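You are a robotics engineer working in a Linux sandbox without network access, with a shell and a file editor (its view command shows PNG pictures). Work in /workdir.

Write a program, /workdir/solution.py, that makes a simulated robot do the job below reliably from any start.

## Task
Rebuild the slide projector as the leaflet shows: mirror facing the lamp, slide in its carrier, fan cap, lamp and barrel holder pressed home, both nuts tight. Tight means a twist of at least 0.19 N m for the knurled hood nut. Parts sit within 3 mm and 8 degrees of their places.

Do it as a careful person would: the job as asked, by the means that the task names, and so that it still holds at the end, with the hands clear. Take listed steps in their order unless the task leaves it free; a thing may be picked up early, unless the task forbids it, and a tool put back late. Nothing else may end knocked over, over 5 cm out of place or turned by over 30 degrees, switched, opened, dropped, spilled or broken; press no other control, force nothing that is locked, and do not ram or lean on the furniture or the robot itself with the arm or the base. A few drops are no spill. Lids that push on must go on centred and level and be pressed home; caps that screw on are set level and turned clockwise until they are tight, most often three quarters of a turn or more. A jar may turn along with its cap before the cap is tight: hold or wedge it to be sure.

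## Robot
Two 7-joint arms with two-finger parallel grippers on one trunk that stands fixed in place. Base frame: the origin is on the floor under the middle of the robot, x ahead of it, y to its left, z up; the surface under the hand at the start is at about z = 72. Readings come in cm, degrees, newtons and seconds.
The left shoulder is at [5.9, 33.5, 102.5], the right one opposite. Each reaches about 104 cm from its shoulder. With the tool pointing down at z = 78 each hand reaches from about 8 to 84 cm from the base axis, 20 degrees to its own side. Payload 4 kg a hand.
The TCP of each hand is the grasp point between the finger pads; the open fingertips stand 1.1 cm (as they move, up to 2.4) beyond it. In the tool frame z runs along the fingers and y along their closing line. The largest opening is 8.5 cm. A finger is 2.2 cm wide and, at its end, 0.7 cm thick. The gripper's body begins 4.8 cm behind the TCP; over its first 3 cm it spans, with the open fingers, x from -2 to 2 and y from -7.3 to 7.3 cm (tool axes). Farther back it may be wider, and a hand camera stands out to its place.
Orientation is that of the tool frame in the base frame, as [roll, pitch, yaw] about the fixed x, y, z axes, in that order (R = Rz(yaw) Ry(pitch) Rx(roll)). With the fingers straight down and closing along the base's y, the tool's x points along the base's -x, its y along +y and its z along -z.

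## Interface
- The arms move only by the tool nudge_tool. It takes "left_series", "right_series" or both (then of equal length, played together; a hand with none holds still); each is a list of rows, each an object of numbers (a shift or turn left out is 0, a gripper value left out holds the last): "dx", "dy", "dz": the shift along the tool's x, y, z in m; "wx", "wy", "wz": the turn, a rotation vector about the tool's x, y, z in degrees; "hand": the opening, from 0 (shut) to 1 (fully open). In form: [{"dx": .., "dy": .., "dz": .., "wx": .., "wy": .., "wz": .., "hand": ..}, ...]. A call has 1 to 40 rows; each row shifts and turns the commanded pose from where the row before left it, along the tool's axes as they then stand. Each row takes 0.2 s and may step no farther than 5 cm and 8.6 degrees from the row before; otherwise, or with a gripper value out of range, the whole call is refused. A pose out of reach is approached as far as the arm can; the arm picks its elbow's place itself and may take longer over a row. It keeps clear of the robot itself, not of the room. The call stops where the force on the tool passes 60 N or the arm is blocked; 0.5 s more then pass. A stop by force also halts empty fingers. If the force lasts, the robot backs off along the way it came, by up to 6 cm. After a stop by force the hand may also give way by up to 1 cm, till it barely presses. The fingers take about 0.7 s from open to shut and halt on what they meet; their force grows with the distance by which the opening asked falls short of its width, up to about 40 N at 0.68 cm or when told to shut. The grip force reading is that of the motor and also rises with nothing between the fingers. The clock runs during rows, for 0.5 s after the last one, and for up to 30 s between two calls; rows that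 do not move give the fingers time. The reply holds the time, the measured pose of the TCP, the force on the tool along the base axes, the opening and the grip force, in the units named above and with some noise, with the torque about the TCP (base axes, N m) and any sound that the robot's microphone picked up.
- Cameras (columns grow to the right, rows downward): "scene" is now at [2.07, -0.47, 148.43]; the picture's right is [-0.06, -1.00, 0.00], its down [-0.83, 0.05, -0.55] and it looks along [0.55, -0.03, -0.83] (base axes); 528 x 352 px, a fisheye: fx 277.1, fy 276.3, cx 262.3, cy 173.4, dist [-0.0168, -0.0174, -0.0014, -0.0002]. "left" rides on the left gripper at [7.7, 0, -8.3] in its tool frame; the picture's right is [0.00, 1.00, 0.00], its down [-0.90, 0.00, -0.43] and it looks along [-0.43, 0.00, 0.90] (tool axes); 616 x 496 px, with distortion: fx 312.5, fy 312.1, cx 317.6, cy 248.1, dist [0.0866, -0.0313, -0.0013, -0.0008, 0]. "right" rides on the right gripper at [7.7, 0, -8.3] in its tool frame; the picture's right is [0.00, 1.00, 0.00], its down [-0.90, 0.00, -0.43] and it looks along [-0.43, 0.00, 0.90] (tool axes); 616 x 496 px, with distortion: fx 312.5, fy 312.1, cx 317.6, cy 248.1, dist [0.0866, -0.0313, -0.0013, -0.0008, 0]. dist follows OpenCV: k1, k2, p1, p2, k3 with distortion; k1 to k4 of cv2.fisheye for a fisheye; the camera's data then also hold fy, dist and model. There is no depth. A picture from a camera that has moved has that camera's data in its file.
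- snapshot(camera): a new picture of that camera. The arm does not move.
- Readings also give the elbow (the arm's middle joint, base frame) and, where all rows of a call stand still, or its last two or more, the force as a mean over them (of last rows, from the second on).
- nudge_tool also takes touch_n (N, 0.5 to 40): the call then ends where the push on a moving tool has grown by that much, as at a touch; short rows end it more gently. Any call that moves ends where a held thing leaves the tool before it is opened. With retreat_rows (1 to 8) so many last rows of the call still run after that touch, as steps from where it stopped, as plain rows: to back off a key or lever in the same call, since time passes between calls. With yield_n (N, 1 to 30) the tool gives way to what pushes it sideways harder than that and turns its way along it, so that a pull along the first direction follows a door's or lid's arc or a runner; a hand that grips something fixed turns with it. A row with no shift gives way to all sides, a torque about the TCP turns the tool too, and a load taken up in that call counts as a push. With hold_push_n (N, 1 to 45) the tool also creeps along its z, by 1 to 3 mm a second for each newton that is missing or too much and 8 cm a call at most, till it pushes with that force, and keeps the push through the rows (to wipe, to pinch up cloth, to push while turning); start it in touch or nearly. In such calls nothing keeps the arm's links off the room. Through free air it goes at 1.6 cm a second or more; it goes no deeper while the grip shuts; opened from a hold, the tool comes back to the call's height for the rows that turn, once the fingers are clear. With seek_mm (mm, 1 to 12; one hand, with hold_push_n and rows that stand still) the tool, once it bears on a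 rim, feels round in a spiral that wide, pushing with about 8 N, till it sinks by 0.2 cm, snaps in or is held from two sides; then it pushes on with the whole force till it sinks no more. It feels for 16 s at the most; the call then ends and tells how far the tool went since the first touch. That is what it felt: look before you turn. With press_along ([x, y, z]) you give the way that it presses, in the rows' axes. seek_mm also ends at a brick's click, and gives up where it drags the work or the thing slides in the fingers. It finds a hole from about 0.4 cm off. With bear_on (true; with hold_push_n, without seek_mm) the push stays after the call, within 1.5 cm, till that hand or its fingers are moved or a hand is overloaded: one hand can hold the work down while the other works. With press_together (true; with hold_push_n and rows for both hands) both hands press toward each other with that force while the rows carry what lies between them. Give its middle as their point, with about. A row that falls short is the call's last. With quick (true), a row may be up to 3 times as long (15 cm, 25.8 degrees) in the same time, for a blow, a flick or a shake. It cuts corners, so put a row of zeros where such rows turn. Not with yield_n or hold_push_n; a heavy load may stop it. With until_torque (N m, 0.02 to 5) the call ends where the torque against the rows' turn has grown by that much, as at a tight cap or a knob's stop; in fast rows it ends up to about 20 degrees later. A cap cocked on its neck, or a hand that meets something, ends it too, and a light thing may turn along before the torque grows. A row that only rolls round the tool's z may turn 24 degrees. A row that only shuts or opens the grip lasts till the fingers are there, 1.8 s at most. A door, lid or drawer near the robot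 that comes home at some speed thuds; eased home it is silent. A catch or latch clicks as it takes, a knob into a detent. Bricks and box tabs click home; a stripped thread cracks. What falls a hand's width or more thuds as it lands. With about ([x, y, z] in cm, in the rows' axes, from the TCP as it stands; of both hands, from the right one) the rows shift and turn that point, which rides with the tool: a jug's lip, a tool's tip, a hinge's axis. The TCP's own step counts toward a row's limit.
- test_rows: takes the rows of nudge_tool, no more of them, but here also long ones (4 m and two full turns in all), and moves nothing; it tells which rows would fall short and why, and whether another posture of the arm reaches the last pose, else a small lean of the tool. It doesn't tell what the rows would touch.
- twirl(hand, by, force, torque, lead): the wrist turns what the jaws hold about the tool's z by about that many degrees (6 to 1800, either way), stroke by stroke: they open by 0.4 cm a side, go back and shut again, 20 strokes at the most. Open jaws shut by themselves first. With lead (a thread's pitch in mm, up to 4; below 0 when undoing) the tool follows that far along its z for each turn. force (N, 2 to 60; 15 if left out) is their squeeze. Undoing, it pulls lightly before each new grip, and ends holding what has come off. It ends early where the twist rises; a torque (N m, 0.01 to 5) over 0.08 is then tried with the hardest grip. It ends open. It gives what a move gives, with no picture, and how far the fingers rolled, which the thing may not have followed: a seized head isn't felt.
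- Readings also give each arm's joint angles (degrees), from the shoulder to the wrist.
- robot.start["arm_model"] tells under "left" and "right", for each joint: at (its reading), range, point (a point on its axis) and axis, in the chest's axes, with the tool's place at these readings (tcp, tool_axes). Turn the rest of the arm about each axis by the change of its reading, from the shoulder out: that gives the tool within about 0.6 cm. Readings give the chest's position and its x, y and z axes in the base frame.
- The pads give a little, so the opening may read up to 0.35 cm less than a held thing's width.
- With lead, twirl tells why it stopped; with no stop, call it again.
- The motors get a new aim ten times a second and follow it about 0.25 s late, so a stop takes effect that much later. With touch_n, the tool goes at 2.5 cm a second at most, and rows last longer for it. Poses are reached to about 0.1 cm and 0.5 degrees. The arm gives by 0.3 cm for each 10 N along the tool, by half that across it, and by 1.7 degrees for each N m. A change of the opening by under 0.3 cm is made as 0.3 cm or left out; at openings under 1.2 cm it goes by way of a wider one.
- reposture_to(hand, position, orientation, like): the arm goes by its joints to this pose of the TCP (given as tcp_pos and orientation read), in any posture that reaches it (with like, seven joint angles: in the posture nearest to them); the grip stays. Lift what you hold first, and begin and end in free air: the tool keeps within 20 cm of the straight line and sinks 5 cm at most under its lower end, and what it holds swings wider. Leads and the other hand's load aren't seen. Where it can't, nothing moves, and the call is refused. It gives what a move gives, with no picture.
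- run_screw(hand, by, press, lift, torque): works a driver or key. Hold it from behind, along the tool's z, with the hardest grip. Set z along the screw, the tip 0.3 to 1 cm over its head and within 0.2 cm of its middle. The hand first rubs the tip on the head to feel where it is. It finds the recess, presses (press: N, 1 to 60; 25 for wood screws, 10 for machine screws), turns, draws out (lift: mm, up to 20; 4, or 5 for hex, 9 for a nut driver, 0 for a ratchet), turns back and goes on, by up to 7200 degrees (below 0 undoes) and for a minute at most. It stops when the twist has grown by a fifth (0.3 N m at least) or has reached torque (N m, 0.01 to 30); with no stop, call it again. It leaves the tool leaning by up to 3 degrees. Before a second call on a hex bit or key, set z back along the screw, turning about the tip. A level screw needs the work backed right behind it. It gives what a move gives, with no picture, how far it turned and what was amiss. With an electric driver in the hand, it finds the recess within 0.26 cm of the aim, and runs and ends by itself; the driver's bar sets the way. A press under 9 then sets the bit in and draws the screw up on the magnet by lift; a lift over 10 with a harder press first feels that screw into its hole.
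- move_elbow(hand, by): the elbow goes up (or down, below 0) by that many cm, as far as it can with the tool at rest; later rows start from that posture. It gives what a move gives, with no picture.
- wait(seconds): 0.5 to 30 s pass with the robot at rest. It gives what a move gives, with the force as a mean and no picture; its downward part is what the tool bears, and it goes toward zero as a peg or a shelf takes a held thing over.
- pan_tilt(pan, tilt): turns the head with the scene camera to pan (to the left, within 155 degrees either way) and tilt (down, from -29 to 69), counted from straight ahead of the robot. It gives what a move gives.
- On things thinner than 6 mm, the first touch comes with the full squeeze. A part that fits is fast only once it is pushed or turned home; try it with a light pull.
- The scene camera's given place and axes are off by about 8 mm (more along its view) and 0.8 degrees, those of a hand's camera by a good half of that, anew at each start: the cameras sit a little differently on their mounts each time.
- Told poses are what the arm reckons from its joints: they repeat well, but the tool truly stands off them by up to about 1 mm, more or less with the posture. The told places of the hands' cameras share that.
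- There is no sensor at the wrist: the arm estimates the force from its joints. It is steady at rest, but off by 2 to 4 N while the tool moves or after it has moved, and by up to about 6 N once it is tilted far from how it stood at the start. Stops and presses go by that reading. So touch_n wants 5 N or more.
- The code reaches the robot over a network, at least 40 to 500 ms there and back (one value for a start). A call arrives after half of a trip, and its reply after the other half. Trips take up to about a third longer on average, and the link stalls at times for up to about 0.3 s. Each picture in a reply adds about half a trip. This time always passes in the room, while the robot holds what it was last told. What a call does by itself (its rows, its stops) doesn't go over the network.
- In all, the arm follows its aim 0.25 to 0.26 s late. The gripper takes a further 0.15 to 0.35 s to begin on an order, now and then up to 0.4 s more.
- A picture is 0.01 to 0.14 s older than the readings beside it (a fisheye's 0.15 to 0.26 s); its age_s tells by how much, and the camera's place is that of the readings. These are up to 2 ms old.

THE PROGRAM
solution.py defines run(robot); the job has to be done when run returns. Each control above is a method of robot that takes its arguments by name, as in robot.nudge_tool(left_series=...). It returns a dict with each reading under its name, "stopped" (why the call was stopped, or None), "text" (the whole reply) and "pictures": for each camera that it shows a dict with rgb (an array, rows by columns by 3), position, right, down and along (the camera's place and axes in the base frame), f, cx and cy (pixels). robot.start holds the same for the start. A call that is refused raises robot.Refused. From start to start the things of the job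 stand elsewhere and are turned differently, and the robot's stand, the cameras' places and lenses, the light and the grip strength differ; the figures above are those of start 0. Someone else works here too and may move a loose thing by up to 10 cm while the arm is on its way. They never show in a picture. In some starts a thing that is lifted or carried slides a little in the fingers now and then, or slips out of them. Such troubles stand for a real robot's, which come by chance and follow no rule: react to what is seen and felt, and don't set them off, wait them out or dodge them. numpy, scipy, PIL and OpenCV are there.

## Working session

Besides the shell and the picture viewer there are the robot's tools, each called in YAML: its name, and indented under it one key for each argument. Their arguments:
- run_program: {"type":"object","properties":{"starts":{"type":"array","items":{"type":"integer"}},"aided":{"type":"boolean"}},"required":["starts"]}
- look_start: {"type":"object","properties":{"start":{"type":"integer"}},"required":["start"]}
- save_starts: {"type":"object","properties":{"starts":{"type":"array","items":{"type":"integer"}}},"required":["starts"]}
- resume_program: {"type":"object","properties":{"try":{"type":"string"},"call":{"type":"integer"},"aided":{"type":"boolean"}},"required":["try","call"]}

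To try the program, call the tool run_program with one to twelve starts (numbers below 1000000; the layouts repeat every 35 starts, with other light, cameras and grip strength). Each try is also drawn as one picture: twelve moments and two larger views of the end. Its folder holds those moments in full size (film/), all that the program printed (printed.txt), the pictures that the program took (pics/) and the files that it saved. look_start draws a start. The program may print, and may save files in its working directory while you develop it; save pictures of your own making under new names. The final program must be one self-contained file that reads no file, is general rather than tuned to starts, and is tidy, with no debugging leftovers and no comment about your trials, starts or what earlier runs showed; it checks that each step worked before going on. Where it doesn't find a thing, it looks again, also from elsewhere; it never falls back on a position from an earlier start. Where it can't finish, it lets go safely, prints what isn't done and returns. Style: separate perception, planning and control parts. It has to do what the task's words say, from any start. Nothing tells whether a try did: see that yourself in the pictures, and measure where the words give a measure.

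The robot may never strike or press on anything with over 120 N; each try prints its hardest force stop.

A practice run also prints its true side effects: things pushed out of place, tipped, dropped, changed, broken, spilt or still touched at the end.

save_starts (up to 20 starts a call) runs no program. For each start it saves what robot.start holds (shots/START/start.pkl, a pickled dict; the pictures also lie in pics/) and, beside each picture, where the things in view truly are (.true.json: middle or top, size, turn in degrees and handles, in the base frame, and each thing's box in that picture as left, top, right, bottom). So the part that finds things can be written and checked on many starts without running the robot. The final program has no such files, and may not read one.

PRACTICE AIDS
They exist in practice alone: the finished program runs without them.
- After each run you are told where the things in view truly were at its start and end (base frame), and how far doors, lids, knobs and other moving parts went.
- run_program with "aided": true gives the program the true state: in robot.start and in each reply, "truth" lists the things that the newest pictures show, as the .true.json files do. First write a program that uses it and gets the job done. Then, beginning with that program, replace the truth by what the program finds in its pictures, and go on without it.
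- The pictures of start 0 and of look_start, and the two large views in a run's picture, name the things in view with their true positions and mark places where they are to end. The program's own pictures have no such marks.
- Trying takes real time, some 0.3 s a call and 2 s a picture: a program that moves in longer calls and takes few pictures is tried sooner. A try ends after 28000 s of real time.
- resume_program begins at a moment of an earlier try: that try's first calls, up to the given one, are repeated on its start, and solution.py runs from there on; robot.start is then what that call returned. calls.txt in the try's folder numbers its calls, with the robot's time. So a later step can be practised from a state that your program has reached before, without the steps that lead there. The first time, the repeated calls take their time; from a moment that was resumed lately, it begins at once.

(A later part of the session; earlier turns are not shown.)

View /workdir/dev/m.png

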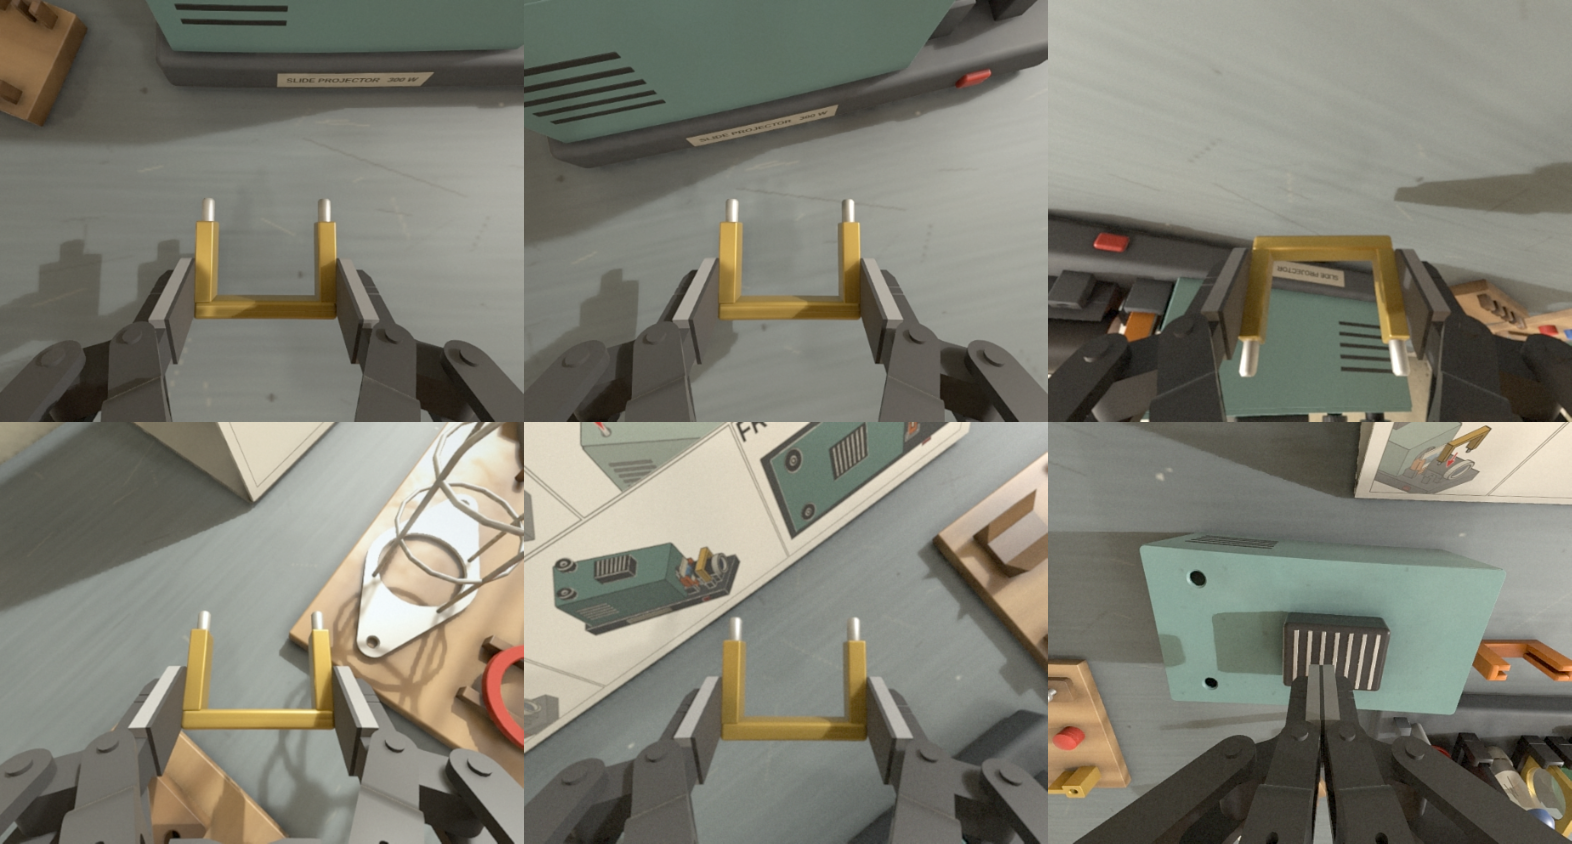

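```bash
cd /workdir; ls; ls src dev | head -100; wc -l src/*.py; ls runs | tail -30
```

```text
dev
pics
runs
shots
solution.py
src
start0
dev:
ba0.py
base.pkl
base2.pkl
base3.pkl
build.sh
cam.py
core.py
core_023.py
cs.pkl
cs.py
cs2.py
dbg.py
dimfit.py
e.py
e1.py
e2.py
e3.py
e4.py
ed.py
fitbase.py
fitbase3.py
fitboard.py
fitfing.py
fitparts.py
fitparts2.py
fitparts3.py
fp.py
gt.pkl
gt.py
ins.py
lg.sh
lib0.py
ls.py
lv.py
m.png
m1.png
mont.py
ortho.py
r.png
resume.txt
slides.pkl
src_021
src_022
src_023
st.sh
sv.py
t.py
t1.py
t2.py
t3.py
t4.py
t5.py
t6.py
t7.py
t8.py
tab.py
tab.txt
tp.py
ts.py

src:
00_head.py
10_geometry.py
20_shapes.py
30_edges.py
35_colours.py
40_search.py
45_world.py
50_kinematics.py
55_ways.py
60_grasps.py
70_arm.py
75_rig.py
80_hands.py
90_job.py
    22 src/00_head.py
   210 src/10_geometry.py
   232 src/20_shapes.py
   240 src/30_edges.py
   109 src/35_colours.py
   262 src/40_search.py
    44 src/45_world.py
    83 src/50_kinematics.py
   118 src/55_ways.py
   200 src/60_grasps.py
   103 src/70_arm.py
   147 src/75_rig.py
   183 src/80_hands.py
   120 src/90_job.py
  2073 total
021_start8
021_start9
022_start1
022_start10
022_start2
022_start3
022_start4
022_start5
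022_start6
022_start9
023_start11
023_start12
023_start13
023_start14
023_start15
023_start16
023_start3
023_start4
023_start7
023_start8
024_start11
024_start17
024_start18
024_start19
024_start20
024_start21
024_start22
024_start23
024_start24
024_start25
```

```bash
cd /workdir; cat src/00_head.py src/10_geometry.py src/20_shapes.py
```

```text
"""Rebuild the slide projector in the order of its leaflet.

The file has five parts:
  geometry    poses, convex solids and the shapes of the parts, the base and the gripper
  perception  finds those shapes in the hand cameras' pictures and fits their poses
  planning    arm kinematics, clearances and the choice of hand, grasp and way
  control     moves the arms, picks parts up and seats them
  job         the leaflet's steps, each checked before the next begins

Lengths are in cm, angles in degrees, forces in newtons; poses are 4 x 4 matrices.
"""
from copy import copy
from dataclasses import dataclass
from functools import cached_property, lru_cache
from itertools import product

import cv2
import numpy as np
from scipy.ndimage import gaussian_filter1d
from scipy.spatial import ConvexHull
from scipy.spatial.transform import Rotation


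# ======================================================================================
# Geometry: poses and solids
# ======================================================================================

X, Y, Z = np.eye(3)


def unit(v):
    v = np.asarray(v, float)
    return v / np.maximum(np.linalg.norm(v, axis=-1, keepdims=True), 1e-12)


def pose_of(position=(0, 0, 0), rotation=None):
    pose = np.eye(4)
    pose[:3, 3] = position
    if rotation is not None:
        pose[:3, :3] = rotation
    return pose


def shift(x=0.0, y=0.0, z=0.0):
    return pose_of((x, y, z))


def turn(axis, degrees=1.0):
    """The rotation by the rotation vector axis * degrees, as a pose."""
    return pose_of(rotation=Rotation.from_rotvec(np.multiply(axis, degrees), degrees=True).as_matrix())


def inverse(pose):
    return pose_of(-pose[:3, 3] @ pose[:3, :3], pose[:3, :3].T)


def apply(pose, points):
    return np.asarray(points, float) @ pose[:3, :3].T + pose[:3, 3]


def rotation_vector(pose):
    return Rotation.from_matrix(pose[..., :3, :3]).as_rotvec(degrees=True)


def offset_between(start, end):
    """Shift and rotation vector, in the outer frame's axes, that take start to end."""
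    return np.r_[end[:3, 3] - start[:3, 3], rotation_vector(end[:3, :3] @ start[:3, :3].T)]


def offset_by(pose, offset):
    """The pose shifted and turned about its own origin; undoes offset_between."""
    return pose_of(pose[:3, 3] + offset[:3], turn(offset[3:])[:3, :3] @ pose[:3, :3])


def apart(a, b):
    """Distance and angle between two poses."""
    offset = offset_between(a, b)
    return np.linalg.norm(offset[:3]), np.linalg.norm(offset[3:])


def angle_between(a, b):
    return np.degrees(np.arccos(np.clip(unit(a) @ unit(b), -1, 1)))


class Solid:
    """The convex hull of some points, in one colour."""

    def __init__(self, points, colour):
        self.points, self.colour = np.asarray(points, float), colour
        self.low, self.high = self.points.min(0), self.points.max(0)
        self.hull = ConvexHull(self.points)
        _, first = np.unique(self.hull.equations.round(4) + 0.0, axis=0, return_index=True)
        self.planes = self.hull.equations[first]

    def edges(self):
        """Each edge as its two corners' indices and the normals of its two faces."""
        normals = self.hull.equations[:, :3]
        for face, (corners, neighbours) in enumerate(zip(self.hull.simplices, self.hull.neighbors)):
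            for k, other in enumerate(neighbours):
                if other > face and normals[face] @ normals[other] < 0.9999:
                    yield corners[k - 1], corners[k - 2], normals[face], normals[other]


def box(xs, ys, zs, colour):
    """A box from its extents; a single number stands for plus and minus that much."""
    return Solid(list(product(*[(-e, e) if np.isscalar(e) else e for e in (xs, ys, zs)])), colour)


def rounded_box(xs, ys, zs, radius, colour):
    core = box(xs, ys, zs, colour).points
    inward = np.sign(core.mean(0) - core)
    arc = np.radians([0, 30, 60, 89.5])
    ball = np.array([(np.cos(a) * np.cos(b), np.cos(a) * np.sin(b), np.sin(a)) for a, b in product(arc, arc)])
    return Solid((core[:, None] + inward[:, None] * radius * (1 - ball)).reshape(-1, 3), colour)


def prism(xs, section, colour):
    """A section of (y, z) corners, drawn out along x."""
    return Solid([(x, y, z) for x in xs for y, z in section], colour)


def lathe(profile, colour, at=(0, 0), sides=32):
    """A body of revolution about an upright axis, from (z, radius) pairs."""
    angles = np.arange(sides) * 2 * np.pi / sides
    return Solid([(at[0] + r * np.cos(a), at[1] + r * np.sin(a), z) for z, r in profile for a in angles], colour)


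def rod(zs, radius, colour, at=(0, 0), sides=32):
    return lathe([(z, radius) for z in zs], colour, at, sides)


def spot(z, radius, colour="hole", at=(0, 0)):
    """A hole or a pane, drawn as a flat disc on a face."""
    return rod((z - 0.012, z + 0.012), radius, colour, at, sides=24)


def moved(pose, solids):
    return [Solid(apply(pose, s.points), s.colour) for s in solids]


def mirrored(solids):
    """The solids together with their mirror images across y = 0."""
    return solids + [Solid(s.points * (1, -1, 1), s.colour) for s in solids]


class Shape:
    """A union of solids, with points sampled along its edges and over its skin."""

    def __init__(self, solids, spacing):
        self.solids, self.spacing = solids, spacing
        self.planes = np.vstack([s.planes for s in solids])
        self.firsts = np.cumsum([0] + [len(s.planes) for s in solids[:-1]])
        self.colours = np.array([s.colour for s in solids])
        self.centres = np.array([s.points.mean(0) for s in solids])
        self.corners = np.vstack([s.points for s in solids])
        self.middle = (self.corners.min(0) + self.corners.max(0)) / 2
        self.half_size = self.corners.max(0) - self.middle
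        self.radius = np.linalg.norm(self.corners - self.middle, axis=1).max()

    def depths(self, points):
        """How far each point lies outside each solid; below zero it is inside."""
        return np.maximum.reduceat(points @ self.planes[:, :3].T + self.planes[:, 3], self.firsts, axis=1)

    def distance(self, points):
        return self.depths(points).min(1)

    def gap_to(self, points, enough):
        """The least distance of any of the points, counted up to enough."""
        points = points[(abs(points - self.middle) < self.half_size + enough).all(1)]
        for solid in self.solids:
            near = points[((points > solid.low - max(enough, 0)) & (points < solid.high + max(enough, 0))).all(1)]
            if len(near):
                enough = min(enough, (near @ solid.planes[:, :3].T + solid.planes[:, 3]).max(1).min())
        return enough

    def hides(self, eye, points, margin):
        """Whether the shape, grown by margin, stands between the eye and each point."""
        normals = self.planes[:, :3].astype(np.float32)
        at_eye = (normals @ eye + self.planes[:, 3] - margin).astype(np.float32)
        slope = (points - eye).astype(np.float32) @ normals.T
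        slope[slope == 0] = 1e-9
        crossing = -at_eye / slope
        enter = np.maximum.reduceat(np.where(slope < 0, crossing, 0), self.firsts, axis=1)
        leave = np.minimum.reduceat(np.where(slope > 0, crossing, 1), self.firsts, axis=1)
        return (np.maximum(enter, 0) < np.minimum(leave, 1)).any(1)

    @cached_property
    def outline(self):
        """Edge samples: points, tangents, the normals on both sides, lengths and solids."""
        rows = []
        for index, solid in enumerate(self.solids):
            for a, b, left, right in solid.edges():
                start, run = solid.points[a], solid.points[b] - solid.points[a]
                length = np.linalg.norm(run)
                count = max(1, round(length / self.spacing))
                if length > 0.03:
                    rows += [np.r_[start + run * (k + 0.5) / count, run / length, left, right, length / count, index]
                             for k in range(count)]
        rows = np.array(rows)
        keep = self.distance(rows[:, :3]) > -0.02
        for face, other in ((rows[:, 6:9], rows[:, 9:12]), (rows[:, 9:12], rows[:, 6:9])):
            beyond = rows[:, :3] + 0.04 * unit(other - face * (other * face).sum(1, keepdims=True))
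            same_colour = self.colours[rows[:, 13].astype(int), None] == self.colours
            goes_on = ((self.depths(beyond - 0.005 * face) < 0) & same_colour).any(1)
            sharp = (face * other).sum(1) < 0.8
            keep &= ~(sharp & goes_on & (self.distance(beyond + 0.005 * face) > 0))
        rows = rows[keep]
        return rows[:, :3], rows[:, 3:6], rows[:, 6:9], rows[:, 9:12], rows[:, 12], rows[:, 13].astype(int)

    @cached_property
    def skin(self):
        """Points spread evenly over the outside, with their normals and colours."""
        random = np.random.default_rng(0)
        points, normals, colours = [], [], []
        for solid in self.solids:
            triangles = solid.points[solid.hull.simplices]
            areas = np.linalg.norm(np.cross(triangles[:, 1] - triangles[:, 0], triangles[:, 2] - triangles[:, 0]), axis=1) / 2
            count = int(areas.sum() / (1.5 * self.spacing) ** 2) + 1
            chosen = np.searchsorted(np.cumsum(areas), (np.arange(count) + 0.5) / count * areas.sum())
            points.append(np.einsum("nk,nkd->nd", random.dirichlet((1, 1, 1), count), triangles[chosen]))
            normals.append(solid.hull.equations[chosen, :3])
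            colours += [solid.colour] * count
        points, normals = np.vstack(points), np.vstack(normals)
        outside = self.distance(points + 0.005 * normals) > 0
        return points[outside], normals[outside], np.array(colours)[outside]

    @cached_property
    def cloud(self):
        """Surface points for judging clearances, edges first, about 0.25 cm apart or wider."""
        points = np.vstack([self.outline[0], self.skin[0]])
        _, first = np.unique(np.floor(points / 0.25).astype(int), axis=0, return_index=True)
        return points[first]


# ======================================================================================
# Geometry: the gripper, the kit and the bench
# ======================================================================================

FULL_GAP = 8.5


def fingertip(gap):
    """How far the fingertips stand beyond the TCP at this opening."""
    return np.interp(gap, (0, 1.72, 3.43, 5.12, 6.83, 8.51), (2.41, 2.41, 2.30, 2.07, 1.66, 1.08))


def pad_solids(gap):
    face, tip = gap / 2, fingertip(gap)
    corner = [(0.62 + 0.48 * np.cos(a), tip - 0.48 + 0.48 * np.sin(a)) for a in np.radians([0, 22.5, 45, 67.5, 90])]
    profile = [(side * x, z) for side in (-1, 1) for x, z in corner + [(1.1, tip - 3.74)]]
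    return mirrored([Solid([(x, y, z) for x, z in profile for y in ys], colour)
                     for ys, colour in (((face, face + 0.15), "black"), ((face + 0.15, face + 0.66), "grey"))])


def hand_solids(gap):
    """The gripper behind its pads, with camera and wrist, in the tool frame."""
    face, tip = gap / 2, fingertip(gap)
    knuckle = np.interp(gap, (0, FULL_GAP), (5.4, 7.3))
    finger = [prism((-0.75, 0.75), [(face + 0.66, tip - 0.6), (face + 1.25, tip - 1.3), (face + 1.3, tip - 4.2),
                                    (face + 0.66, tip - 4.2)], "black"),
              prism((-0.9, 0.9), [(face + 0.1, tip - 3.8), (face + 1.35, tip - 3.6), (face + 2.8, tip - 5.2),
                                  (face + 2.8, tip - 6.2), (face + 0.1, tip - 5.6)], "black"),
              prism((-1.45, 1.45), [(face + 1.7, tip - 4.9), (face + 2.8, tip - 4.7), (knuckle, -6.2), (knuckle, -9.5),
                                    (face + 1.7, -9.5)], "black"),
              prism((-2, 2), [(face, tip - 5.7), (face + 1.2, tip - 5.4), (3.2, -8.5), (0.5, -8.5), (0.5, -6.8)], "black")]
    return mirrored(finger) + [box(2, 4.2, (-9, -5.2), "black"), rod((-15, -7.8), 4.1, "black", sides=12),
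                               rod((-35, -15), 4.9, "white", sides=12), box((-5.5, -3), 2.8, (-12.2, -8), "black"),
                               box((3, 7.7), 4.9, (-16.7, -13.1), "white")]


@lru_cache(maxsize=None)
def _gripper(gap, with_camera):
    camera = [box((6.4, 9.8), 1.5, (-13.5, -8.1), "black")] if with_camera else []
    return Shape(pad_solids(gap) + hand_solids(gap) + camera, 1.0)


def gripper(gap, with_camera=True):
    return _gripper(round(float(gap), 1), with_camera)


OPEN_PADS = Shape(pad_solids(8.51), 0.2)
OPEN_HAND = Shape(hand_solids(8.51), 1.0)


@dataclass(frozen=True)
class Pinch:
    """A way to hold a part: across an axis of that width, at one of some points."""
    across: tuple
    width: float
    points: tuple
    cost: float = 0.0


@dataclass(frozen=True, eq=False)
class Kind:
    """What is known of a thing beforehand."""
    name: str
    shape: Shape
    mark: str = None            # the colour by which it is looked for
    downs: tuple = (-Z,)        # its own directions that may point down when it lies still
    folds: int = 1              # it is the same after a turn of 360 / folds degrees about its z
    pinches: tuple = ()
    rolls: bool = False         # it is round about its z, or nearly
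    tips: tuple = ()            # more directions that may point down when it is let go: it then tips upright

    @cached_property
    def alike(self):
        return [turn(Z, 360 * k / self.folds) for k in range(self.folds)]


ROUND = 24
MAKESHIFT = 40      # the cost of a grasp that is only good enough to get a part out of a tight spot


def on_axis(*heights):
    return tuple((0, 0, z) for z in heights)


def tilted(degrees):
    """The direction that points down when an upright thing leans by so much."""
    return turn(Y, -degrees)[:3, :3] @ -Z


def channels(xs, ys, zs, colour):
    """Two upright U channels that face each other across y = 0."""
    (inner, outer), (lips, web, back) = xs, ys
    return mirrored([box(outer, (web, back), zs, colour), box((inner, outer), (lips, web), zs, colour),
                     box((-outer, -inner), (lips, web), zs, colour)])


def cradle(half_length, zs, colour):
    foot, floor, lips = zs
    return [box(half_length, 2.06, (foot, floor), colour)] + mirrored(
        [prism((-half_length, half_length), [(0.92, floor), (2.06, floor), (2.06, lips)], colour)])


def facing_x(x, z, solids):
    return moved(shift(x, 0, z) @ turn(Y, 90), solids)


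# The base's x runs from the fan to the barrel; its origin is on the table under its middle.
DECK, OPTICAL_AXIS = 3.02, 6.52
FAN_X, POST_X, POST_Y, LAMP_X, CARRIER_X, CRADLE_X = -10.0, -11.0, 3.4, -3.4, 6.8, 11.2
MIRROR_X, BRASS_X, GREEN_X, STEEL_X = -6.2, -0.5, 1.7, 3.9


def base_solids():
    slot = [box(0.75, 2.93, (DECK, 4.02), "black")] + channels((0.34, 0.75), (2.05, 2.54, 2.93), (4.02, 5.88), "black")
    lug = Solid([(a * r, b * r, z) for a, b in product((-1, 1), repeat=2)
                 for z, r in ((DECK, 0.53), (3.8, 0.53), (4.2, 0.25))], "grey")
    solids = [rounded_box(14.75, 5.62, (0.38, DECK), 0.57, "grey"),
              box((8.8, 10.35), (-5.92, -5.62), (1.12, 2.03), "red"),
              box((-7.78, 1.29), (-5.64, -5.62), (0.92, 2.34), "label"),
              rod((DECK, 4.1), 1.41, "black", (FAN_X, 0)),
              lathe([(4.1, 0.3), (7.36, 0.3), (7.48, 0.18)], "steel", (FAN_X, 0), 16),
              rod((DECK, 4.31), 1.42, "white", (LAMP_X, 0)),
              Solid([(x, y, z) for y in (-1.39, 1.39)
                     for x, z in ((8.03, DECK), (8.47, DECK), (8.47, 5.24), (8.18, 5.66), (8.03, 5.66))], "grey")]
    solids += mirrored([spot(4.31, 0.18, at=(LAMP_X, 0.6)),
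                        rod((DECK, 10.48), 0.5, "steel", (POST_X, POST_Y), 24),
                        lathe([(10.48, 0.31), (11.63, 0.31), (11.83, 0.16)], "steel", (POST_X, POST_Y), 16),
                        box((CRADLE_X - 0.8, CRADLE_X + 0.8), (2.06, 3.52), (DECK, 4.99), "grey"),
                        spot(4.99, 0.31, at=(CRADLE_X, 2.8))]
                       + moved(shift(-13.08, 3.98), [lug]) + moved(shift(4.33, 3.98), [lug]))
    solids += moved(shift(CARRIER_X), channels((0.74, 1.14), (2.74, 3.24, 3.64), (DECK, 5.09), "grey"))
    solids += moved(shift(CRADLE_X), cradle(2.02, (DECK, 4.53, 5.64), "grey"))
    for x in (MIRROR_X, BRASS_X, GREEN_X, STEEL_X):
        solids += moved(shift(x), slot)
    return solids


def board_solids():
    solids = [box(7.98, 12.47, (0, 1), "wood"), box((3, 5.95), (4, 11.87), (1, 2.35), "wood"),
              box((2.72, 6.31), (-2.97, 0.61), (1, 2.27), "wood")]
    solids += moved(shift(-3.58, 1.01) @ turn(Z, 90), channels((0.74, 1.14), (2.74, 3.24, 3.64), (1, 2.1), "wood"))
    return solids + moved(shift(-4.2, 8.82), cradle(2.0, (1, 1.58, 2.68), "wood"))


RACK_SLOTS = [shift(3.1 * k, 0, 3.7) for k in range(-2, 3)]


def rack_solids():
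    solids = [box(7.78, 3.59, (0, 1.18), "wood")]
    for k, slot in enumerate(RACK_SLOTS):
        widths = (0.2, 0.59) if k == 2 else (0.35, 0.74)
        solids += moved(shift(slot[0, 3]), channels(widths, (2.1, 2.57, 2.95), (1.18, 2.48), "wood"))
    return solids


def bench_solids():
    """The wall, the other kits with their leaflets and the floor before the table, in the frame of the base."""
    leaflet = [(24.3, 0), (39.4, 26.3), (44.5, 0)]
    return ([prism(xs, leaflet, "white") for xs in ((-95, -52), (51.3, 95))]
            + [box(95, (45, 55), (0, 60), "white"), box(95, (-90, -34), (0, 0.4), "black"),
               box((-61, -41.5), (-8.4, 8.4), (0, 1.2), "wood"), box((-61, -42.3), (-7.5, 7.5), (1.2, 4.2), "steel"),
               box((-65, -43), (11.8, 15.8), (0, 3.2), "red"), box((-95, -63), (-9, 21), (0, 10), "green"),
               box((42.8, 95), (-8.6, 11.7), (0, 1.05), "wood"), box((44.2, 52), (-8, 10.5), (1.05, 4), "red"),
               box((47.5, 95), (-8, 11), (4, 16), "steel")])


def wheel_solids():
    blade = [box((0.75, 2.33), 0.1, (0.3, 1.21), "red")]
    return ([rod((0, 0.3), 2.39, "red"), rod((0.3, 2.38), 0.8, "red", sides=24), spot(2.38, 0.34), spot(0, 0.34)]
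            + [solid for k in range(8) for solid in moved(turn(Z, 45 * k), blade)])


def lamp_solids():
    dome = [(4.4 + 1.2 * np.sin(a), 1.21 * np.cos(a)) for a in np.radians([0, 15, 30, 45, 60, 75, 88])]
    return ([rod((0, 1.16), 1.2, "steel"), rod((1.16, 4.4), 1.15, "glass"), lathe(dome, "blue")]
            + mirrored([lathe([(0, 0.18), (-0.85, 0.18), (-1.0, 0.09)], "brass", (0, 0.6), 12)]))


def plate(name, colour, panes, thickness=0.6):
    """A square frame whose x is square to its faces."""
    shape = Shape([box(thickness / 2, 2.49, 2.49, colour)] + panes, 0.15)
    beside = 0.58 - thickness / 2
    edges = Pinch(Y, 5.0, on_axis(1.4, 2.0) + tuple((x, 0, z) for x in (beside, -beside) for z in (1.4, 0)))
    return Kind(name, shape, colour, (X, -X, -Z), 1, (edges,))


def round_panes(front, back):
    return [pane for x, colour in ((0.3, front), (-0.3, back)) if colour for pane in facing_x(x, 0, [spot(0, 1.94, colour)])]


BASE = Kind("projector base", Shape(base_solids(), 0.3), "grey")
BOARD = Kind("parts board", Shape(board_solids(), 0.35), "wood")
RACK = Kind("lens rack", Shape(rack_solids(), 0.25), "wood", folds=2)
LEAFLET = Kind("leaflet", Shape([prism((-21.1, 21.1), [(-9.7, 0), (5.2, 26.4), (9.7, 0)], "white")], 0.8))
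BENCH = Kind("bench", Shape(bench_solids(), 0.8))

WHEEL = Kind("fan wheel", Shape(wheel_solids(), 0.15), "red", (-Z, tilted(146), Z), 8,
             (Pinch(Y, 1.6, on_axis(2.0, 2.4)), Pinch(Y, 4.76, on_axis(0.6, 0, 0.2), cost=3)), True, (tilted(30), tilted(58)))
CAP = Kind("fan cap", Shape([lathe([(0, 0.8), (1.1, 0.8), (1.18, 0.7)], "white"), spot(0, 0.3)], 0.1), "white", (-Z, Z, X), ROUND,
           (Pinch(Y, 1.6, on_axis(0.85, 0.6, 0.3, 0, 1.15)), Pinch(Z, 1.18, on_axis(0.59), cost=4)), True)
LAMP = Kind("lamp", Shape(lamp_solids(), 0.15), "blue", tuple(turn(Z, a)[:3, 0] for a in (0, 45, 90, 135)), 2,
            (*[Pinch(turn(Z, a)[:3, 1], 2.3, on_axis(3.2, 2.4), cost=0.004 * min(a, 180 - a)) for a in range(0, 180, 10)],
             *[Pinch(turn(Z, a)[:3, 1], 2.3, on_axis(1.6, 4.0, 0.6), cost=MAKESHIFT) for a in range(0, 180, 15)],
             Pinch(Z, 6.6, on_axis(2.3), cost=6)), True)
LAMP_BODY, LAMP_PINS = Shape(LAMP.shape.solids[:3], 0.3), Shape(LAMP.shape.solids[3:], 0.06)
MIRROR = plate("mirror", "black", round_panes("pane", None))
BRASS_LENS = plate("brass-framed lens", "brass", round_panes("pane", "pane"))
GREEN_FILTER = plate("green heat filter", "green", round_panes("pane", "pane"))
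STEEL_LENS = plate("steel-framed lens", "steel", round_panes("pane", "pane"))
SLIDE = plate("slide", "white", [box(0.16, 1.75, 1.2, "picture")], 0.3)
PLATES = (GREEN_FILTER, BRASS_LENS, MIRROR, SLIDE, STEEL_LENS)
HOOD = Kind("hood", Shape([box(9.42, 4.88, (0, 7.83), "teal"), box((-2.03, 3.55), 1.97, (7.83, 9.8), "chimney")]
                          + mirrored([spot(7.83, 0.33, at=(-6.72, POST_Y))]) + facing_x(9.42, 3.6, [spot(0, 1.7)]), 0.3),
            "teal", (-Z, Y, -Y), 1, (Pinch(X, 5.6, ((0.76, 0, 9.2),)), Pinch(Y, 3.95, ((0.3, 0, 9.2),), cost=2)))
NUT = Kind("hood nut", Shape([rod((0, 0.58), 0.7, "black"), rod((0.58, 1.46), 1.21, "black"), spot(1.46, 0.31),
                              spot(0, 0.31)], 0.1), "black", (-Z, Z, X, tilted(48.7)), ROUND,
           (Pinch(Y, 2.4, on_axis(1.2, 0.9, 0.6)), Pinch(Z, 1.46, on_axis(0.73), cost=4)), True)
CARRIER = Kind("slide carrier", Shape([box(0.7, 3.18, (0, 0.84), "orange")]
                                      + channels((0.2, 0.7), (1.82, 2.55, 3.18), (0.84, 4.45), "orange"), 0.15),
               "orange", (-Z, X, Z, Y), 2, (Pinch(Y, 6.36, on_axis(3.5, 2.6, 1.0) + ((0.3, 0, 3.5), (-0.3, 0, 3.5))),
                                           Pinch(X, 1.4, ((0, 2.7, 3.6), (0, -2.7, 3.6), (0, 0, 0.5)), cost=4),
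                                           Pinch(Z, 0.84, on_axis(0.42), cost=3), Pinch(-Z, 0.84, on_axis(0.42), cost=3)))
BARREL = Kind("lens barrel", Shape([rod((0, 4.8), 1.96, "black"), rod((4.8, 6.1), 2.39, "steel"), spot(6.1, 1.68, "pane")], 0.2),
              "black", (tilted(85), -Z, Z), ROUND,
              (Pinch(Y, 3.95, on_axis(2.9, 2.0)), Pinch(Y, 4.78, on_axis(5.3), cost=3), Pinch(Z, 6.1, on_axis(3.05), cost=8)), True)
HOLDER = Kind("barrel holder", Shape([box(0.67, 3.18, (3.58, 4.29), "brass")] + mirrored(
    [box(0.67, (2.41, 3.18), (0, 3.58), "brass"), lathe([(0, 0.29), (-1.05, 0.29), (-1.15, 0.2)], "steel", (0, 2.8), 16)]), 0.15),
              "brass", (X, -Z, Z, Y), 2, (Pinch(Y, 6.36, on_axis(3.2, 2.2, 1.2)), Pinch(X, 1.34, on_axis(4.15, 3.9), cost=1),
                                          Pinch(Z, 0.71, on_axis(3.93), cost=3), Pinch(-Z, 0.71, on_axis(3.93), cost=3),
                                          Pinch(Y, 0.77, ((0, 2.8, 2), (0, -2.8, 2)), cost=4)))
```

```bash
cd /workdir; cat src/30_edges.py src/35_colours.py
```

```text
# ======================================================================================
# Perception: views and the fitting of a shape's edges to them
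# ======================================================================================

CAMERA_IN_TOOL = shift(7.7, 0, -8.35) @ turn(Y, -25.5) @ turn(Z, 90)


class Camera:
    """A hand camera and what has been learnt about its mount and its colours."""

    def __init__(self):
        self.mount = CAMERA_IN_TOOL.copy()
        self.table_rgb = None


class View:
    """One picture of a hand camera, with the tool's pose and opening when it was taken."""

    def __init__(self, picture, camera, tool, gap):
        self.camera, self.tool, self.gap, self.rgb = camera, tool, gap, picture["rgb"]
        self.load = []      # what the hand holds, as screens
        self.soft = cv2.GaussianBlur(np.float32(self.rgb), (0, 0), 0.9)
        self.focal = np.array([picture["f"], picture.get("fy", picture["f"])])
        self.centre = np.array([picture["cx"], picture["cy"]])
        self.distortion = np.array(picture["dist"], float)
        self.size = np.array(self.rgb.shape[1::-1])
        self.tone = cv2.GaussianBlur(np.sqrt(self.rgb.astype(np.float32) + 6) * 16, (0, 0), 0.6)

    @property
    def pose(self):
        return self.tool @ self.camera.mount

    @property
    def eye(self):
        return self.pose[:3, 3]

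    @property
    def fingers(self):
        """The hand as something that hides other things."""
        return gripper(self.gap, with_camera=False), self.tool, 0.06

    def from_tool(self):
        """The same view with the tool's frame for the world's."""
        view = copy(self)
        view.tool = np.eye(4)
        return view

    def project(self, points):
        """Pixels of points; those far outside the field of view get (-100, -100)."""
        local = apply(inverse(self.pose), points)
        x, y = np.moveaxis(local[..., :2] / np.maximum(local[..., 2:], 1e-3), -1, 0)
        k1, k2, p1, p2, k3 = self.distortion
        r2 = np.minimum(x * x + y * y, 2.5)
        gain = 1 + r2 * (k1 + r2 * (k2 + r2 * k3))
        bent = np.stack([x * gain + 2 * p1 * x * y + p2 * (r2 + 2 * x * x),
                         y * gain + 2 * p2 * x * y + p1 * (r2 + 2 * y * y)], -1)
        return np.where(r2[..., None] < 2.5, bent * self.focal + self.centre, -100.0)

    def rays(self, pixels):
        matrix = np.array([[self.focal[0], 0, self.centre[0]], [0, self.focal[1], self.centre[1]], [0, 0, 1]])
        flat = cv2.undistortPoints(np.asarray(pixels, float).reshape(-1, 1, 2), matrix, self.distortion)[:, 0]
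        return unit(np.c_[flat, np.ones(len(flat))] @ self.pose[:3, :3].T)

    def on_level(self, pixels, z):
        """Where the rays through these pixels meet the level z."""
        rays = self.rays(pixels)
        return self.eye + rays * (z - self.eye[2]) / np.minimum(rays[:, 2:], -1e-3)

    def inside(self, pixels, border=3):
        return ((pixels >= border) & (pixels < self.size - border)).all(-1)

    def in_sight(self, points, screens):
        seen = self.inside(self.project(points))
        seen[seen] = ~hidden(self.eye, points[seen], screens)
        return seen


def hidden(eye, points, screens):
    """Whether any of the (shape, pose, margin) stands between the eye and each point."""
    covered = np.zeros(len(points), bool)
    for shape, pose, margin in screens:
        index = np.flatnonzero(~covered)
        start, ends = apply(inverse(pose), eye), apply(inverse(pose), points[index])
        run = ends - start
        nearest = np.clip(run @ (shape.middle - start) / (run * run).sum(1), 0, 1)
        near = np.linalg.norm(start + nearest[:, None] * run - shape.middle, axis=1) < shape.radius + 0.3
        if near.any():
            covered[index[near]] = shape.hides(start, ends[near], margin)
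    return covered


def sample(image, pixels):
    """An image's values at a (rows, columns, 2) array of pixel positions."""
    pixels = pixels.astype(np.float32)
    return cv2.remap(image, pixels[..., 0], pixels[..., 1], cv2.INTER_LINEAR, borderMode=cv2.BORDER_REPLICATE)


class Contour:
    """Those edge samples of a posed shape that one view can show."""

    def __init__(self, view, shape, pose, others):
        points, tangents, left, right, lengths, _ = shape.outline
        sight = unit(apply(inverse(pose), view.eye) - points)
        facing_left, facing_right = (left * sight).sum(1), (right * sight).sum(1)
        silhouette = facing_left * facing_right < 0
        crease = ((left * right).sum(1) < 0.8) & (facing_left > 0) & (facing_right > 0)
        foreshortening = np.linalg.norm(np.cross(tangents, sight), axis=1)
        index = np.flatnonzero((silhouette | crease) & (foreshortening > 0.25))
        index = index[view.in_sight(apply(pose, points[index] + 0.03 * sight[index]), [(shape, pose, -0.015)] + others)]
        self.view, self.index = view, index
        self.points, self.tangents, self.silhouette = points[index], tangents[index], silhouette[index]
        ranges = np.linalg.norm(apply(pose, self.points) - view.eye, axis=1)
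        self.lengths = lengths[index] * foreshortening[index] * view.focal[0] / ranges

    def match(self, pose, reach):
        """Search across each edge, reach pixels either way, for the picture's edge.

        Returns the samples, the pixel shift per cm of their movement, the offsets found
        in pixels and how much each of them counts.
        """
        view, points = self.view, apply(pose, self.points)
        pixels = view.project(points)
        motion = np.stack([view.project(points + 0.01 * axis) - pixels for axis in (X, Y, Z)], 1) / 0.01
        along = unit(np.einsum("nd,ndk->nk", self.tangents @ pose[:3, :3].T, motion))
        across = along[:, ::-1] * (1, -1)
        step = max(0.5, reach / 10)
        offsets = np.arange(-int(reach / step) - 2, int(reach / step) + 3) * step
        line = pixels[:, None] + offsets[:, None] * across[:, None]
        profile = sum(sample(view.tone, line + side * along[:, None]) for side in (-1.2, 0, 1.2)) / 3
        slope = np.linalg.norm(profile[:, 2:] - profile[:, :-2], axis=2) / (2 * step) * max(1.0, step)
        before, here, after = slope[:, :-2], slope[:, 1:-1], slope[:, 2:]
        peaks = np.where((here >= before) & (here > after), here, 0)
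        best = (peaks * np.exp(-0.5 * (offsets[2:-2] / (0.6 * reach)) ** 2)).argmax(1)
        rows = np.arange(len(best))
        before, here, after = before[rows, best], here[rows, best], after[rows, best]
        vertex = np.clip(0.5 * (before - after) / np.minimum(before - 2 * here + after, -1e-6), -0.5, 0.5)
        contrast = np.maximum(peaks[rows, best] - 2.5, 0)
        weights = contrast / (contrast + 8) * view.inside(pixels)
        return points, np.einsum("ndk,nk->nd", motion, across), offsets[2:-2][best] + vertex * step, weights


def twist_rows(points, pull, origin):
    """How shifts (cm) and turns (degrees) about origin move the points across their edges."""
    return np.c_[pull, np.radians(np.cross(points - origin, pull))]


def solve_robustly(rows, offsets, weights, prior, prior_offset, reach):
    """The step that best explains the offsets, outliers aside."""
    step, spread = np.zeros(rows.shape[1]), max(0.6, reach / 3)
    for width in (2 * spread, spread, spread):
        trust = weights / (1 + ((offsets - rows @ step) / width) ** 2) ** 2
        information = rows.T @ (rows * trust[:, None]) + prior
        step = np.linalg.solve(information, rows.T @ (trust * offsets) + prior @ prior_offset)
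    return step


@dataclass
class Fit:
    pose: np.ndarray
    support: float          # the share of the expected edges that the pictures show
    seen: float             # the length of the expected edges, in pixels
    colours: float = 0.0    # how well the pictures' colours agree, from -1 to 1
    footing: float = 1.0    # how well a thing can rest in that pose, from 0 to 1

    @property
    def merit(self):
        return self.support * self.seen / (self.seen + 60) * np.clip(0.5 + self.colours, 0, 1.1) * self.footing

    @property
    def confirms(self):
        """Whether it is good enough for a thing that was expected just there."""
        return self.support > 0.43 and self.seen > 60 and self.colours > -0.35


def fit_edges(shape, pose, views, spread, reaches, others=(), expected=None):
    """Move a shape till its edges lie on those of the views.

    The spread tells how far it may be from the expected pose: six numbers, or rows of six
    for as many ways to be off. The reaches are the search widths in pixels, one for each round.
    """
    to_middle, ways = shift(*shape.middle), np.diag(spread) if np.ndim(spread) == 1 else spread
    centred, prior = pose @ to_middle, np.linalg.inv(ways.T @ ways)
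    anchor = centred if expected is None else expected @ to_middle
    outlined, support, seen = None, 0.0, 0.0
    for reach in reaches:
        if outlined is None or np.any(np.greater(apart(outlined, pose), (0.6, 3))):
            contours = [Contour(view, shape, pose, [view.fingers, *view.load, *others]) for view in views]
            contours, outlined = [contour for contour in contours if len(contour.points) > 3], pose
        if not contours:
            return Fit(pose, 0.0, 0.0)
        points, pull, offsets, weights = map(np.concatenate, zip(*[contour.match(pose, reach) for contour in contours]))
        lengths = np.concatenate([contour.lengths for contour in contours])
        rows = twist_rows(points, pull, centred[:3, 3])
        step = solve_robustly(rows, offsets, weights * lengths / 4, prior, offset_between(centred, anchor), reach)
        centred = offset_by(centred, step)
        pose, seen = centred @ inverse(to_middle), lengths.sum()
        support = (lengths * np.minimum(2 * weights, 1) * np.exp(-0.5 * ((offsets - rows @ step) / 0.8) ** 2)).sum() / seen
    return Fit(pose, support, seen)


def find_pads(views):
    """Shift the camera on its mount till the open pads lie where its pictures show them."""
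    view = views[0].from_tool()
    tone = np.median([v.tone.mean(2) for v in views], 0).astype(np.float32)
    contour = Contour(view, OPEN_PADS, view.tool, [(OPEN_HAND, view.tool, 0)])
    points, tangents = contour.points[contour.silhouette], contour.tangents[contour.silhouette]
    across = unit(view.project(points + 0.01 * tangents) - view.project(points))[:, ::-1] * (2, -2)
    shifts = np.array(list(product(np.arange(-1.6, 1.61, 0.12), repeat=3)))
    scores = []
    for some in np.array_split(shifts, 10):
        pixels = view.project(points - some[:, None])
        scores.append(np.sqrt(abs(sample(tone, pixels + across) - sample(tone, pixels - across))).mean(1))
    view.camera.mount = shift(*shifts[np.concatenate(scores).argmax()]) @ view.camera.mount
    calibrate(views, None, (6, 5, 4, 3, 2))


def calibrate(views, base_pose, reaches):
    """Fit one camera's mount to the open pads and, if its pose is given, to the base."""
    camera = views[0].camera
    prior = np.diag(1 / np.square([0.5, 0.5, 0.5, 0.4, 0.4, 0.4, 1, 1, 1, 0.1, 0.1, 3]))
    for reach in reaches:
        blocks = []
        for view in views:
            sights = [(OPEN_PADS, view.tool, [(OPEN_HAND, view.tool, 0)])]
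            if base_pose is not None:
                sights.append((BASE.shape, base_pose, [view.fingers]))
            for shape, pose, others in sights:
                contour = Contour(view, shape, pose, others)
                if len(contour.points) > 3:
                    points, pull, offsets, weights = contour.match(pose, reach)
                    by_mount = -twist_rows(apply(inverse(view.tool), points), pull @ view.tool[:3, :3], camera.mount[:3, 3])
                    by_base = twist_rows(points, pull, pose[:3, 3]) * (shape is BASE.shape)
                    blocks.append(np.c_[by_mount, by_base, offsets, weights * contour.lengths / 4])
        table = np.vstack(blocks)
        back = np.r_[offset_between(camera.mount, CAMERA_IN_TOOL), np.zeros(6)]
        step = solve_robustly(table[:, :12], table[:, 12], table[:, 13], prior, back, reach)
        camera.mount = offset_by(camera.mount, step[:6])
        base_pose = None if base_pose is None else offset_by(base_pose, step[6:])
    return base_pose


# ======================================================================================
# Perception: colours
# ======================================================================================

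# Brightness, its spread, red over green and blue over green: logarithms, against the table top.
TINTS = {"table": (-0.03, 0.36, 0.0, 0.0), "wood": (0.25, 0.5, 0.28, -0.3), "brass": (0.3, 0.4, 0.29, -0.7),
         "orange": (0.25, 0.45, 0.68, -0.79), "red": (0.0, 0.45, 1.15, -0.19), "green": (-0.15, 0.45, -0.4, -0.46),
         "teal": (0.0, 0.4, -0.18, -0.05), "blue": (-0.1, 0.5, -0.12, 0.3), "white": (0.68, 0.25, 0.09, -0.09),
         "steel": (0.3, 0.38, 0.1, -0.08), "glass": (0.41, 0.2, 0.09, -0.1), "grey": (-0.5, 0.42, 0.01, 0.05),
         "black": (-0.8, 0.45, 0.06, 0.0), "hole": (-1.5, 0.5, 0.04, 0.02), "chimney": (-0.7, 0.6, 0.02, 0.0)}
LABELS = {colour: k + 1 for k, colour in enumerate(TINTS)}
NEUTRAL = np.array([0.05, -0.02])
STRAY = 25          # the likelihood of a pixel that shows none of these


def tints(rgb, table_rgb):
    """Brightness and hue; the hue is freed of the warmer light that fills the shade."""
    logs = np.log(rgb / np.float32(table_rgb) + np.float32(0.08))
    brightness = np.maximum(np.maximum(logs[..., 0], logs[..., 1]), logs[..., 2])
    return brightness, logs[..., ::2] - logs[..., 1:2] + (brightness[..., None] - 0.08) * np.float32([0.06, -0.09])


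def likelihood(brightness, hue, colour):
    """How well pixels suit a colour; glare and shade mostly change its saturation."""
    level, spread, *centre = TINTS[colour]
    saturation = np.linalg.norm(centre - NEUTRAL)
    along = unit(centre - NEUTRAL + 1e-3)
    widths = (0.03 + 0.25 * saturation, 0.025 + 0.07 * saturation) if colour != "table" else (0.022, 0.017)
    misfit = ((hue - np.float32(centre)) @ np.float32(np.c_[along, along[::-1] * (1, -1)] / widths)) ** 2
    misfit = misfit[..., 0] + misfit[..., 1] + ((brightness - level) / spread) ** 2
    return (1 + misfit / 7) ** -5 / float(spread * widths[0] * widths[1])


def learn_table_colour(views):
    """The commonest hue in the views of one camera is that of the table top."""
    rgb = np.vstack([view.soft[:int(0.6 * view.size[1]):4, ::4].reshape(-1, 3) for view in views])
    rgb = rgb[(rgb.min(1) > 45) & (rgb.max(1) < 190)]
    hue = np.log(rgb[:, ::2] / rgb[:, 1:2])
    counts, reds, blues = np.histogram2d(*hue.T, bins=80, range=[(-0.4, 0.4)] * 2)
    red, blue = np.unravel_index(cv2.GaussianBlur(counts, (0, 0), 1.2).argmax(), counts.shape)
    near = np.linalg.norm(hue - (reds[red] + 0.005, blues[blue] + 0.005), axis=1) < 0.035
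    views[0].camera.table_rgb = np.median(rgb[near], 0)


class Window:
    """A square pinhole cut-out of a view, weighed against what the known things put there."""

    def __init__(self, view, world, without, target, field_of_view, half):
        along = unit(target - view.eye)
        right = unit(np.cross(view.pose[:3, 1], along))
        self.pose = pose_of(view.eye, np.column_stack([right, np.cross(along, right), along]))
        self.half, self.focal = half, half / field_of_view
        columns, rows = np.meshgrid(*[np.arange(-half, half + 1) / self.focal] * 2)
        pixels = view.project(apply(self.pose, np.dstack([columns, rows, np.ones_like(rows)])))
        self.tints = tints(sample(view.soft, pixels), view.camera.table_rgb)

        blind = self.canvas()
        self.paint(blind, gripper(view.gap, with_camera=False).solids, view.tool)
        for thing in (world.bench, world.leaflet):
            if thing.pose is not None and thing not in without:
                self.paint(blind, thing.kind.shape.solids, thing.pose)
        self.visible = view.inside(pixels) & (cv2.dilate(blind, None) == 0)
        known = self.canvas()
        solids = [(solid, thing.pose) for thing in world.known(without) if self.shows(thing) for solid in thing.kind.shape.solids]
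        for solid, pose in sorted(solids, key=lambda entry: apply(entry[1], entry[0].points)[:, 2].max()):
            self.paint(known, [solid], pose, LABELS)
        self.backdrop = likelihood(*self.tints, "table") + sum(
            likelihood(*self.tints, colour) * cv2.dilate(np.uint8(known == label), None)
            for colour, label in LABELS.items() if label in known)
        self.evidence = lru_cache(maxsize=None)(self.weigh)

    def canvas(self, half=None):
        return np.zeros((2 * (half or self.half) + 1,) * 2, np.uint8)

    def shows(self, thing):
        x, y, z = apply(inverse(self.pose), thing.middle)
        return np.hypot(x, y) < 1.42 * z * self.half / self.focal + 1.5 * thing.kind.shape.radius

    def project(self, points):
        """Pixels, counted from the middle of the window."""
        local = apply(inverse(self.pose), points)
        return local[..., :2] / np.maximum(local[..., 2:], 1) * self.focal

    def paint(self, canvas, solids, pose, labels=None):
        """Fill in the solids, one after the other, cut off 1 cm before the camera."""
        to_camera = inverse(self.pose) @ pose
        for solid in solids:
            points = apply(to_camera, solid.points)
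            near = points[:, 2] < 1
            if near.any():
                ahead, run = points[~near, None], points[near] - points[~near, None]
                points = np.vstack([ahead[:, 0], (ahead + run * (1 - ahead[..., 2:]) / run[..., 2:]).reshape(-1, 3)])
            if len(points):
                pixels = np.int32(16 * (points[:, :2] / points[:, 2:] * self.focal + len(canvas) // 2))
                cv2.fillConvexPoly(canvas, cv2.convexHull(pixels), labels.get(solid.colour, 0) if labels else 1, shift=4)

    def weigh(self, colour):
        """From 1, where only this colour explains a pixel, to -1, where only the backdrop does."""
        suits = likelihood(*self.tints, colour)
        return np.float32((suits - self.backdrop) / (suits + self.backdrop + STRAY) * self.visible)

    def stencils(self, shape, pose, half=None):
        """For each colour of the posed shape, the pixels that show it."""
        heights = (shape.centres @ pose[2, :3]).round(2)
        canvas = self.canvas(half)
        self.paint(canvas, [shape.solids[k] for k in heights.argsort(kind="stable")], pose, LABELS)
        return {colour: np.float32(canvas == label) for colour, label in LABELS.items() if colour in shape.colours}
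```

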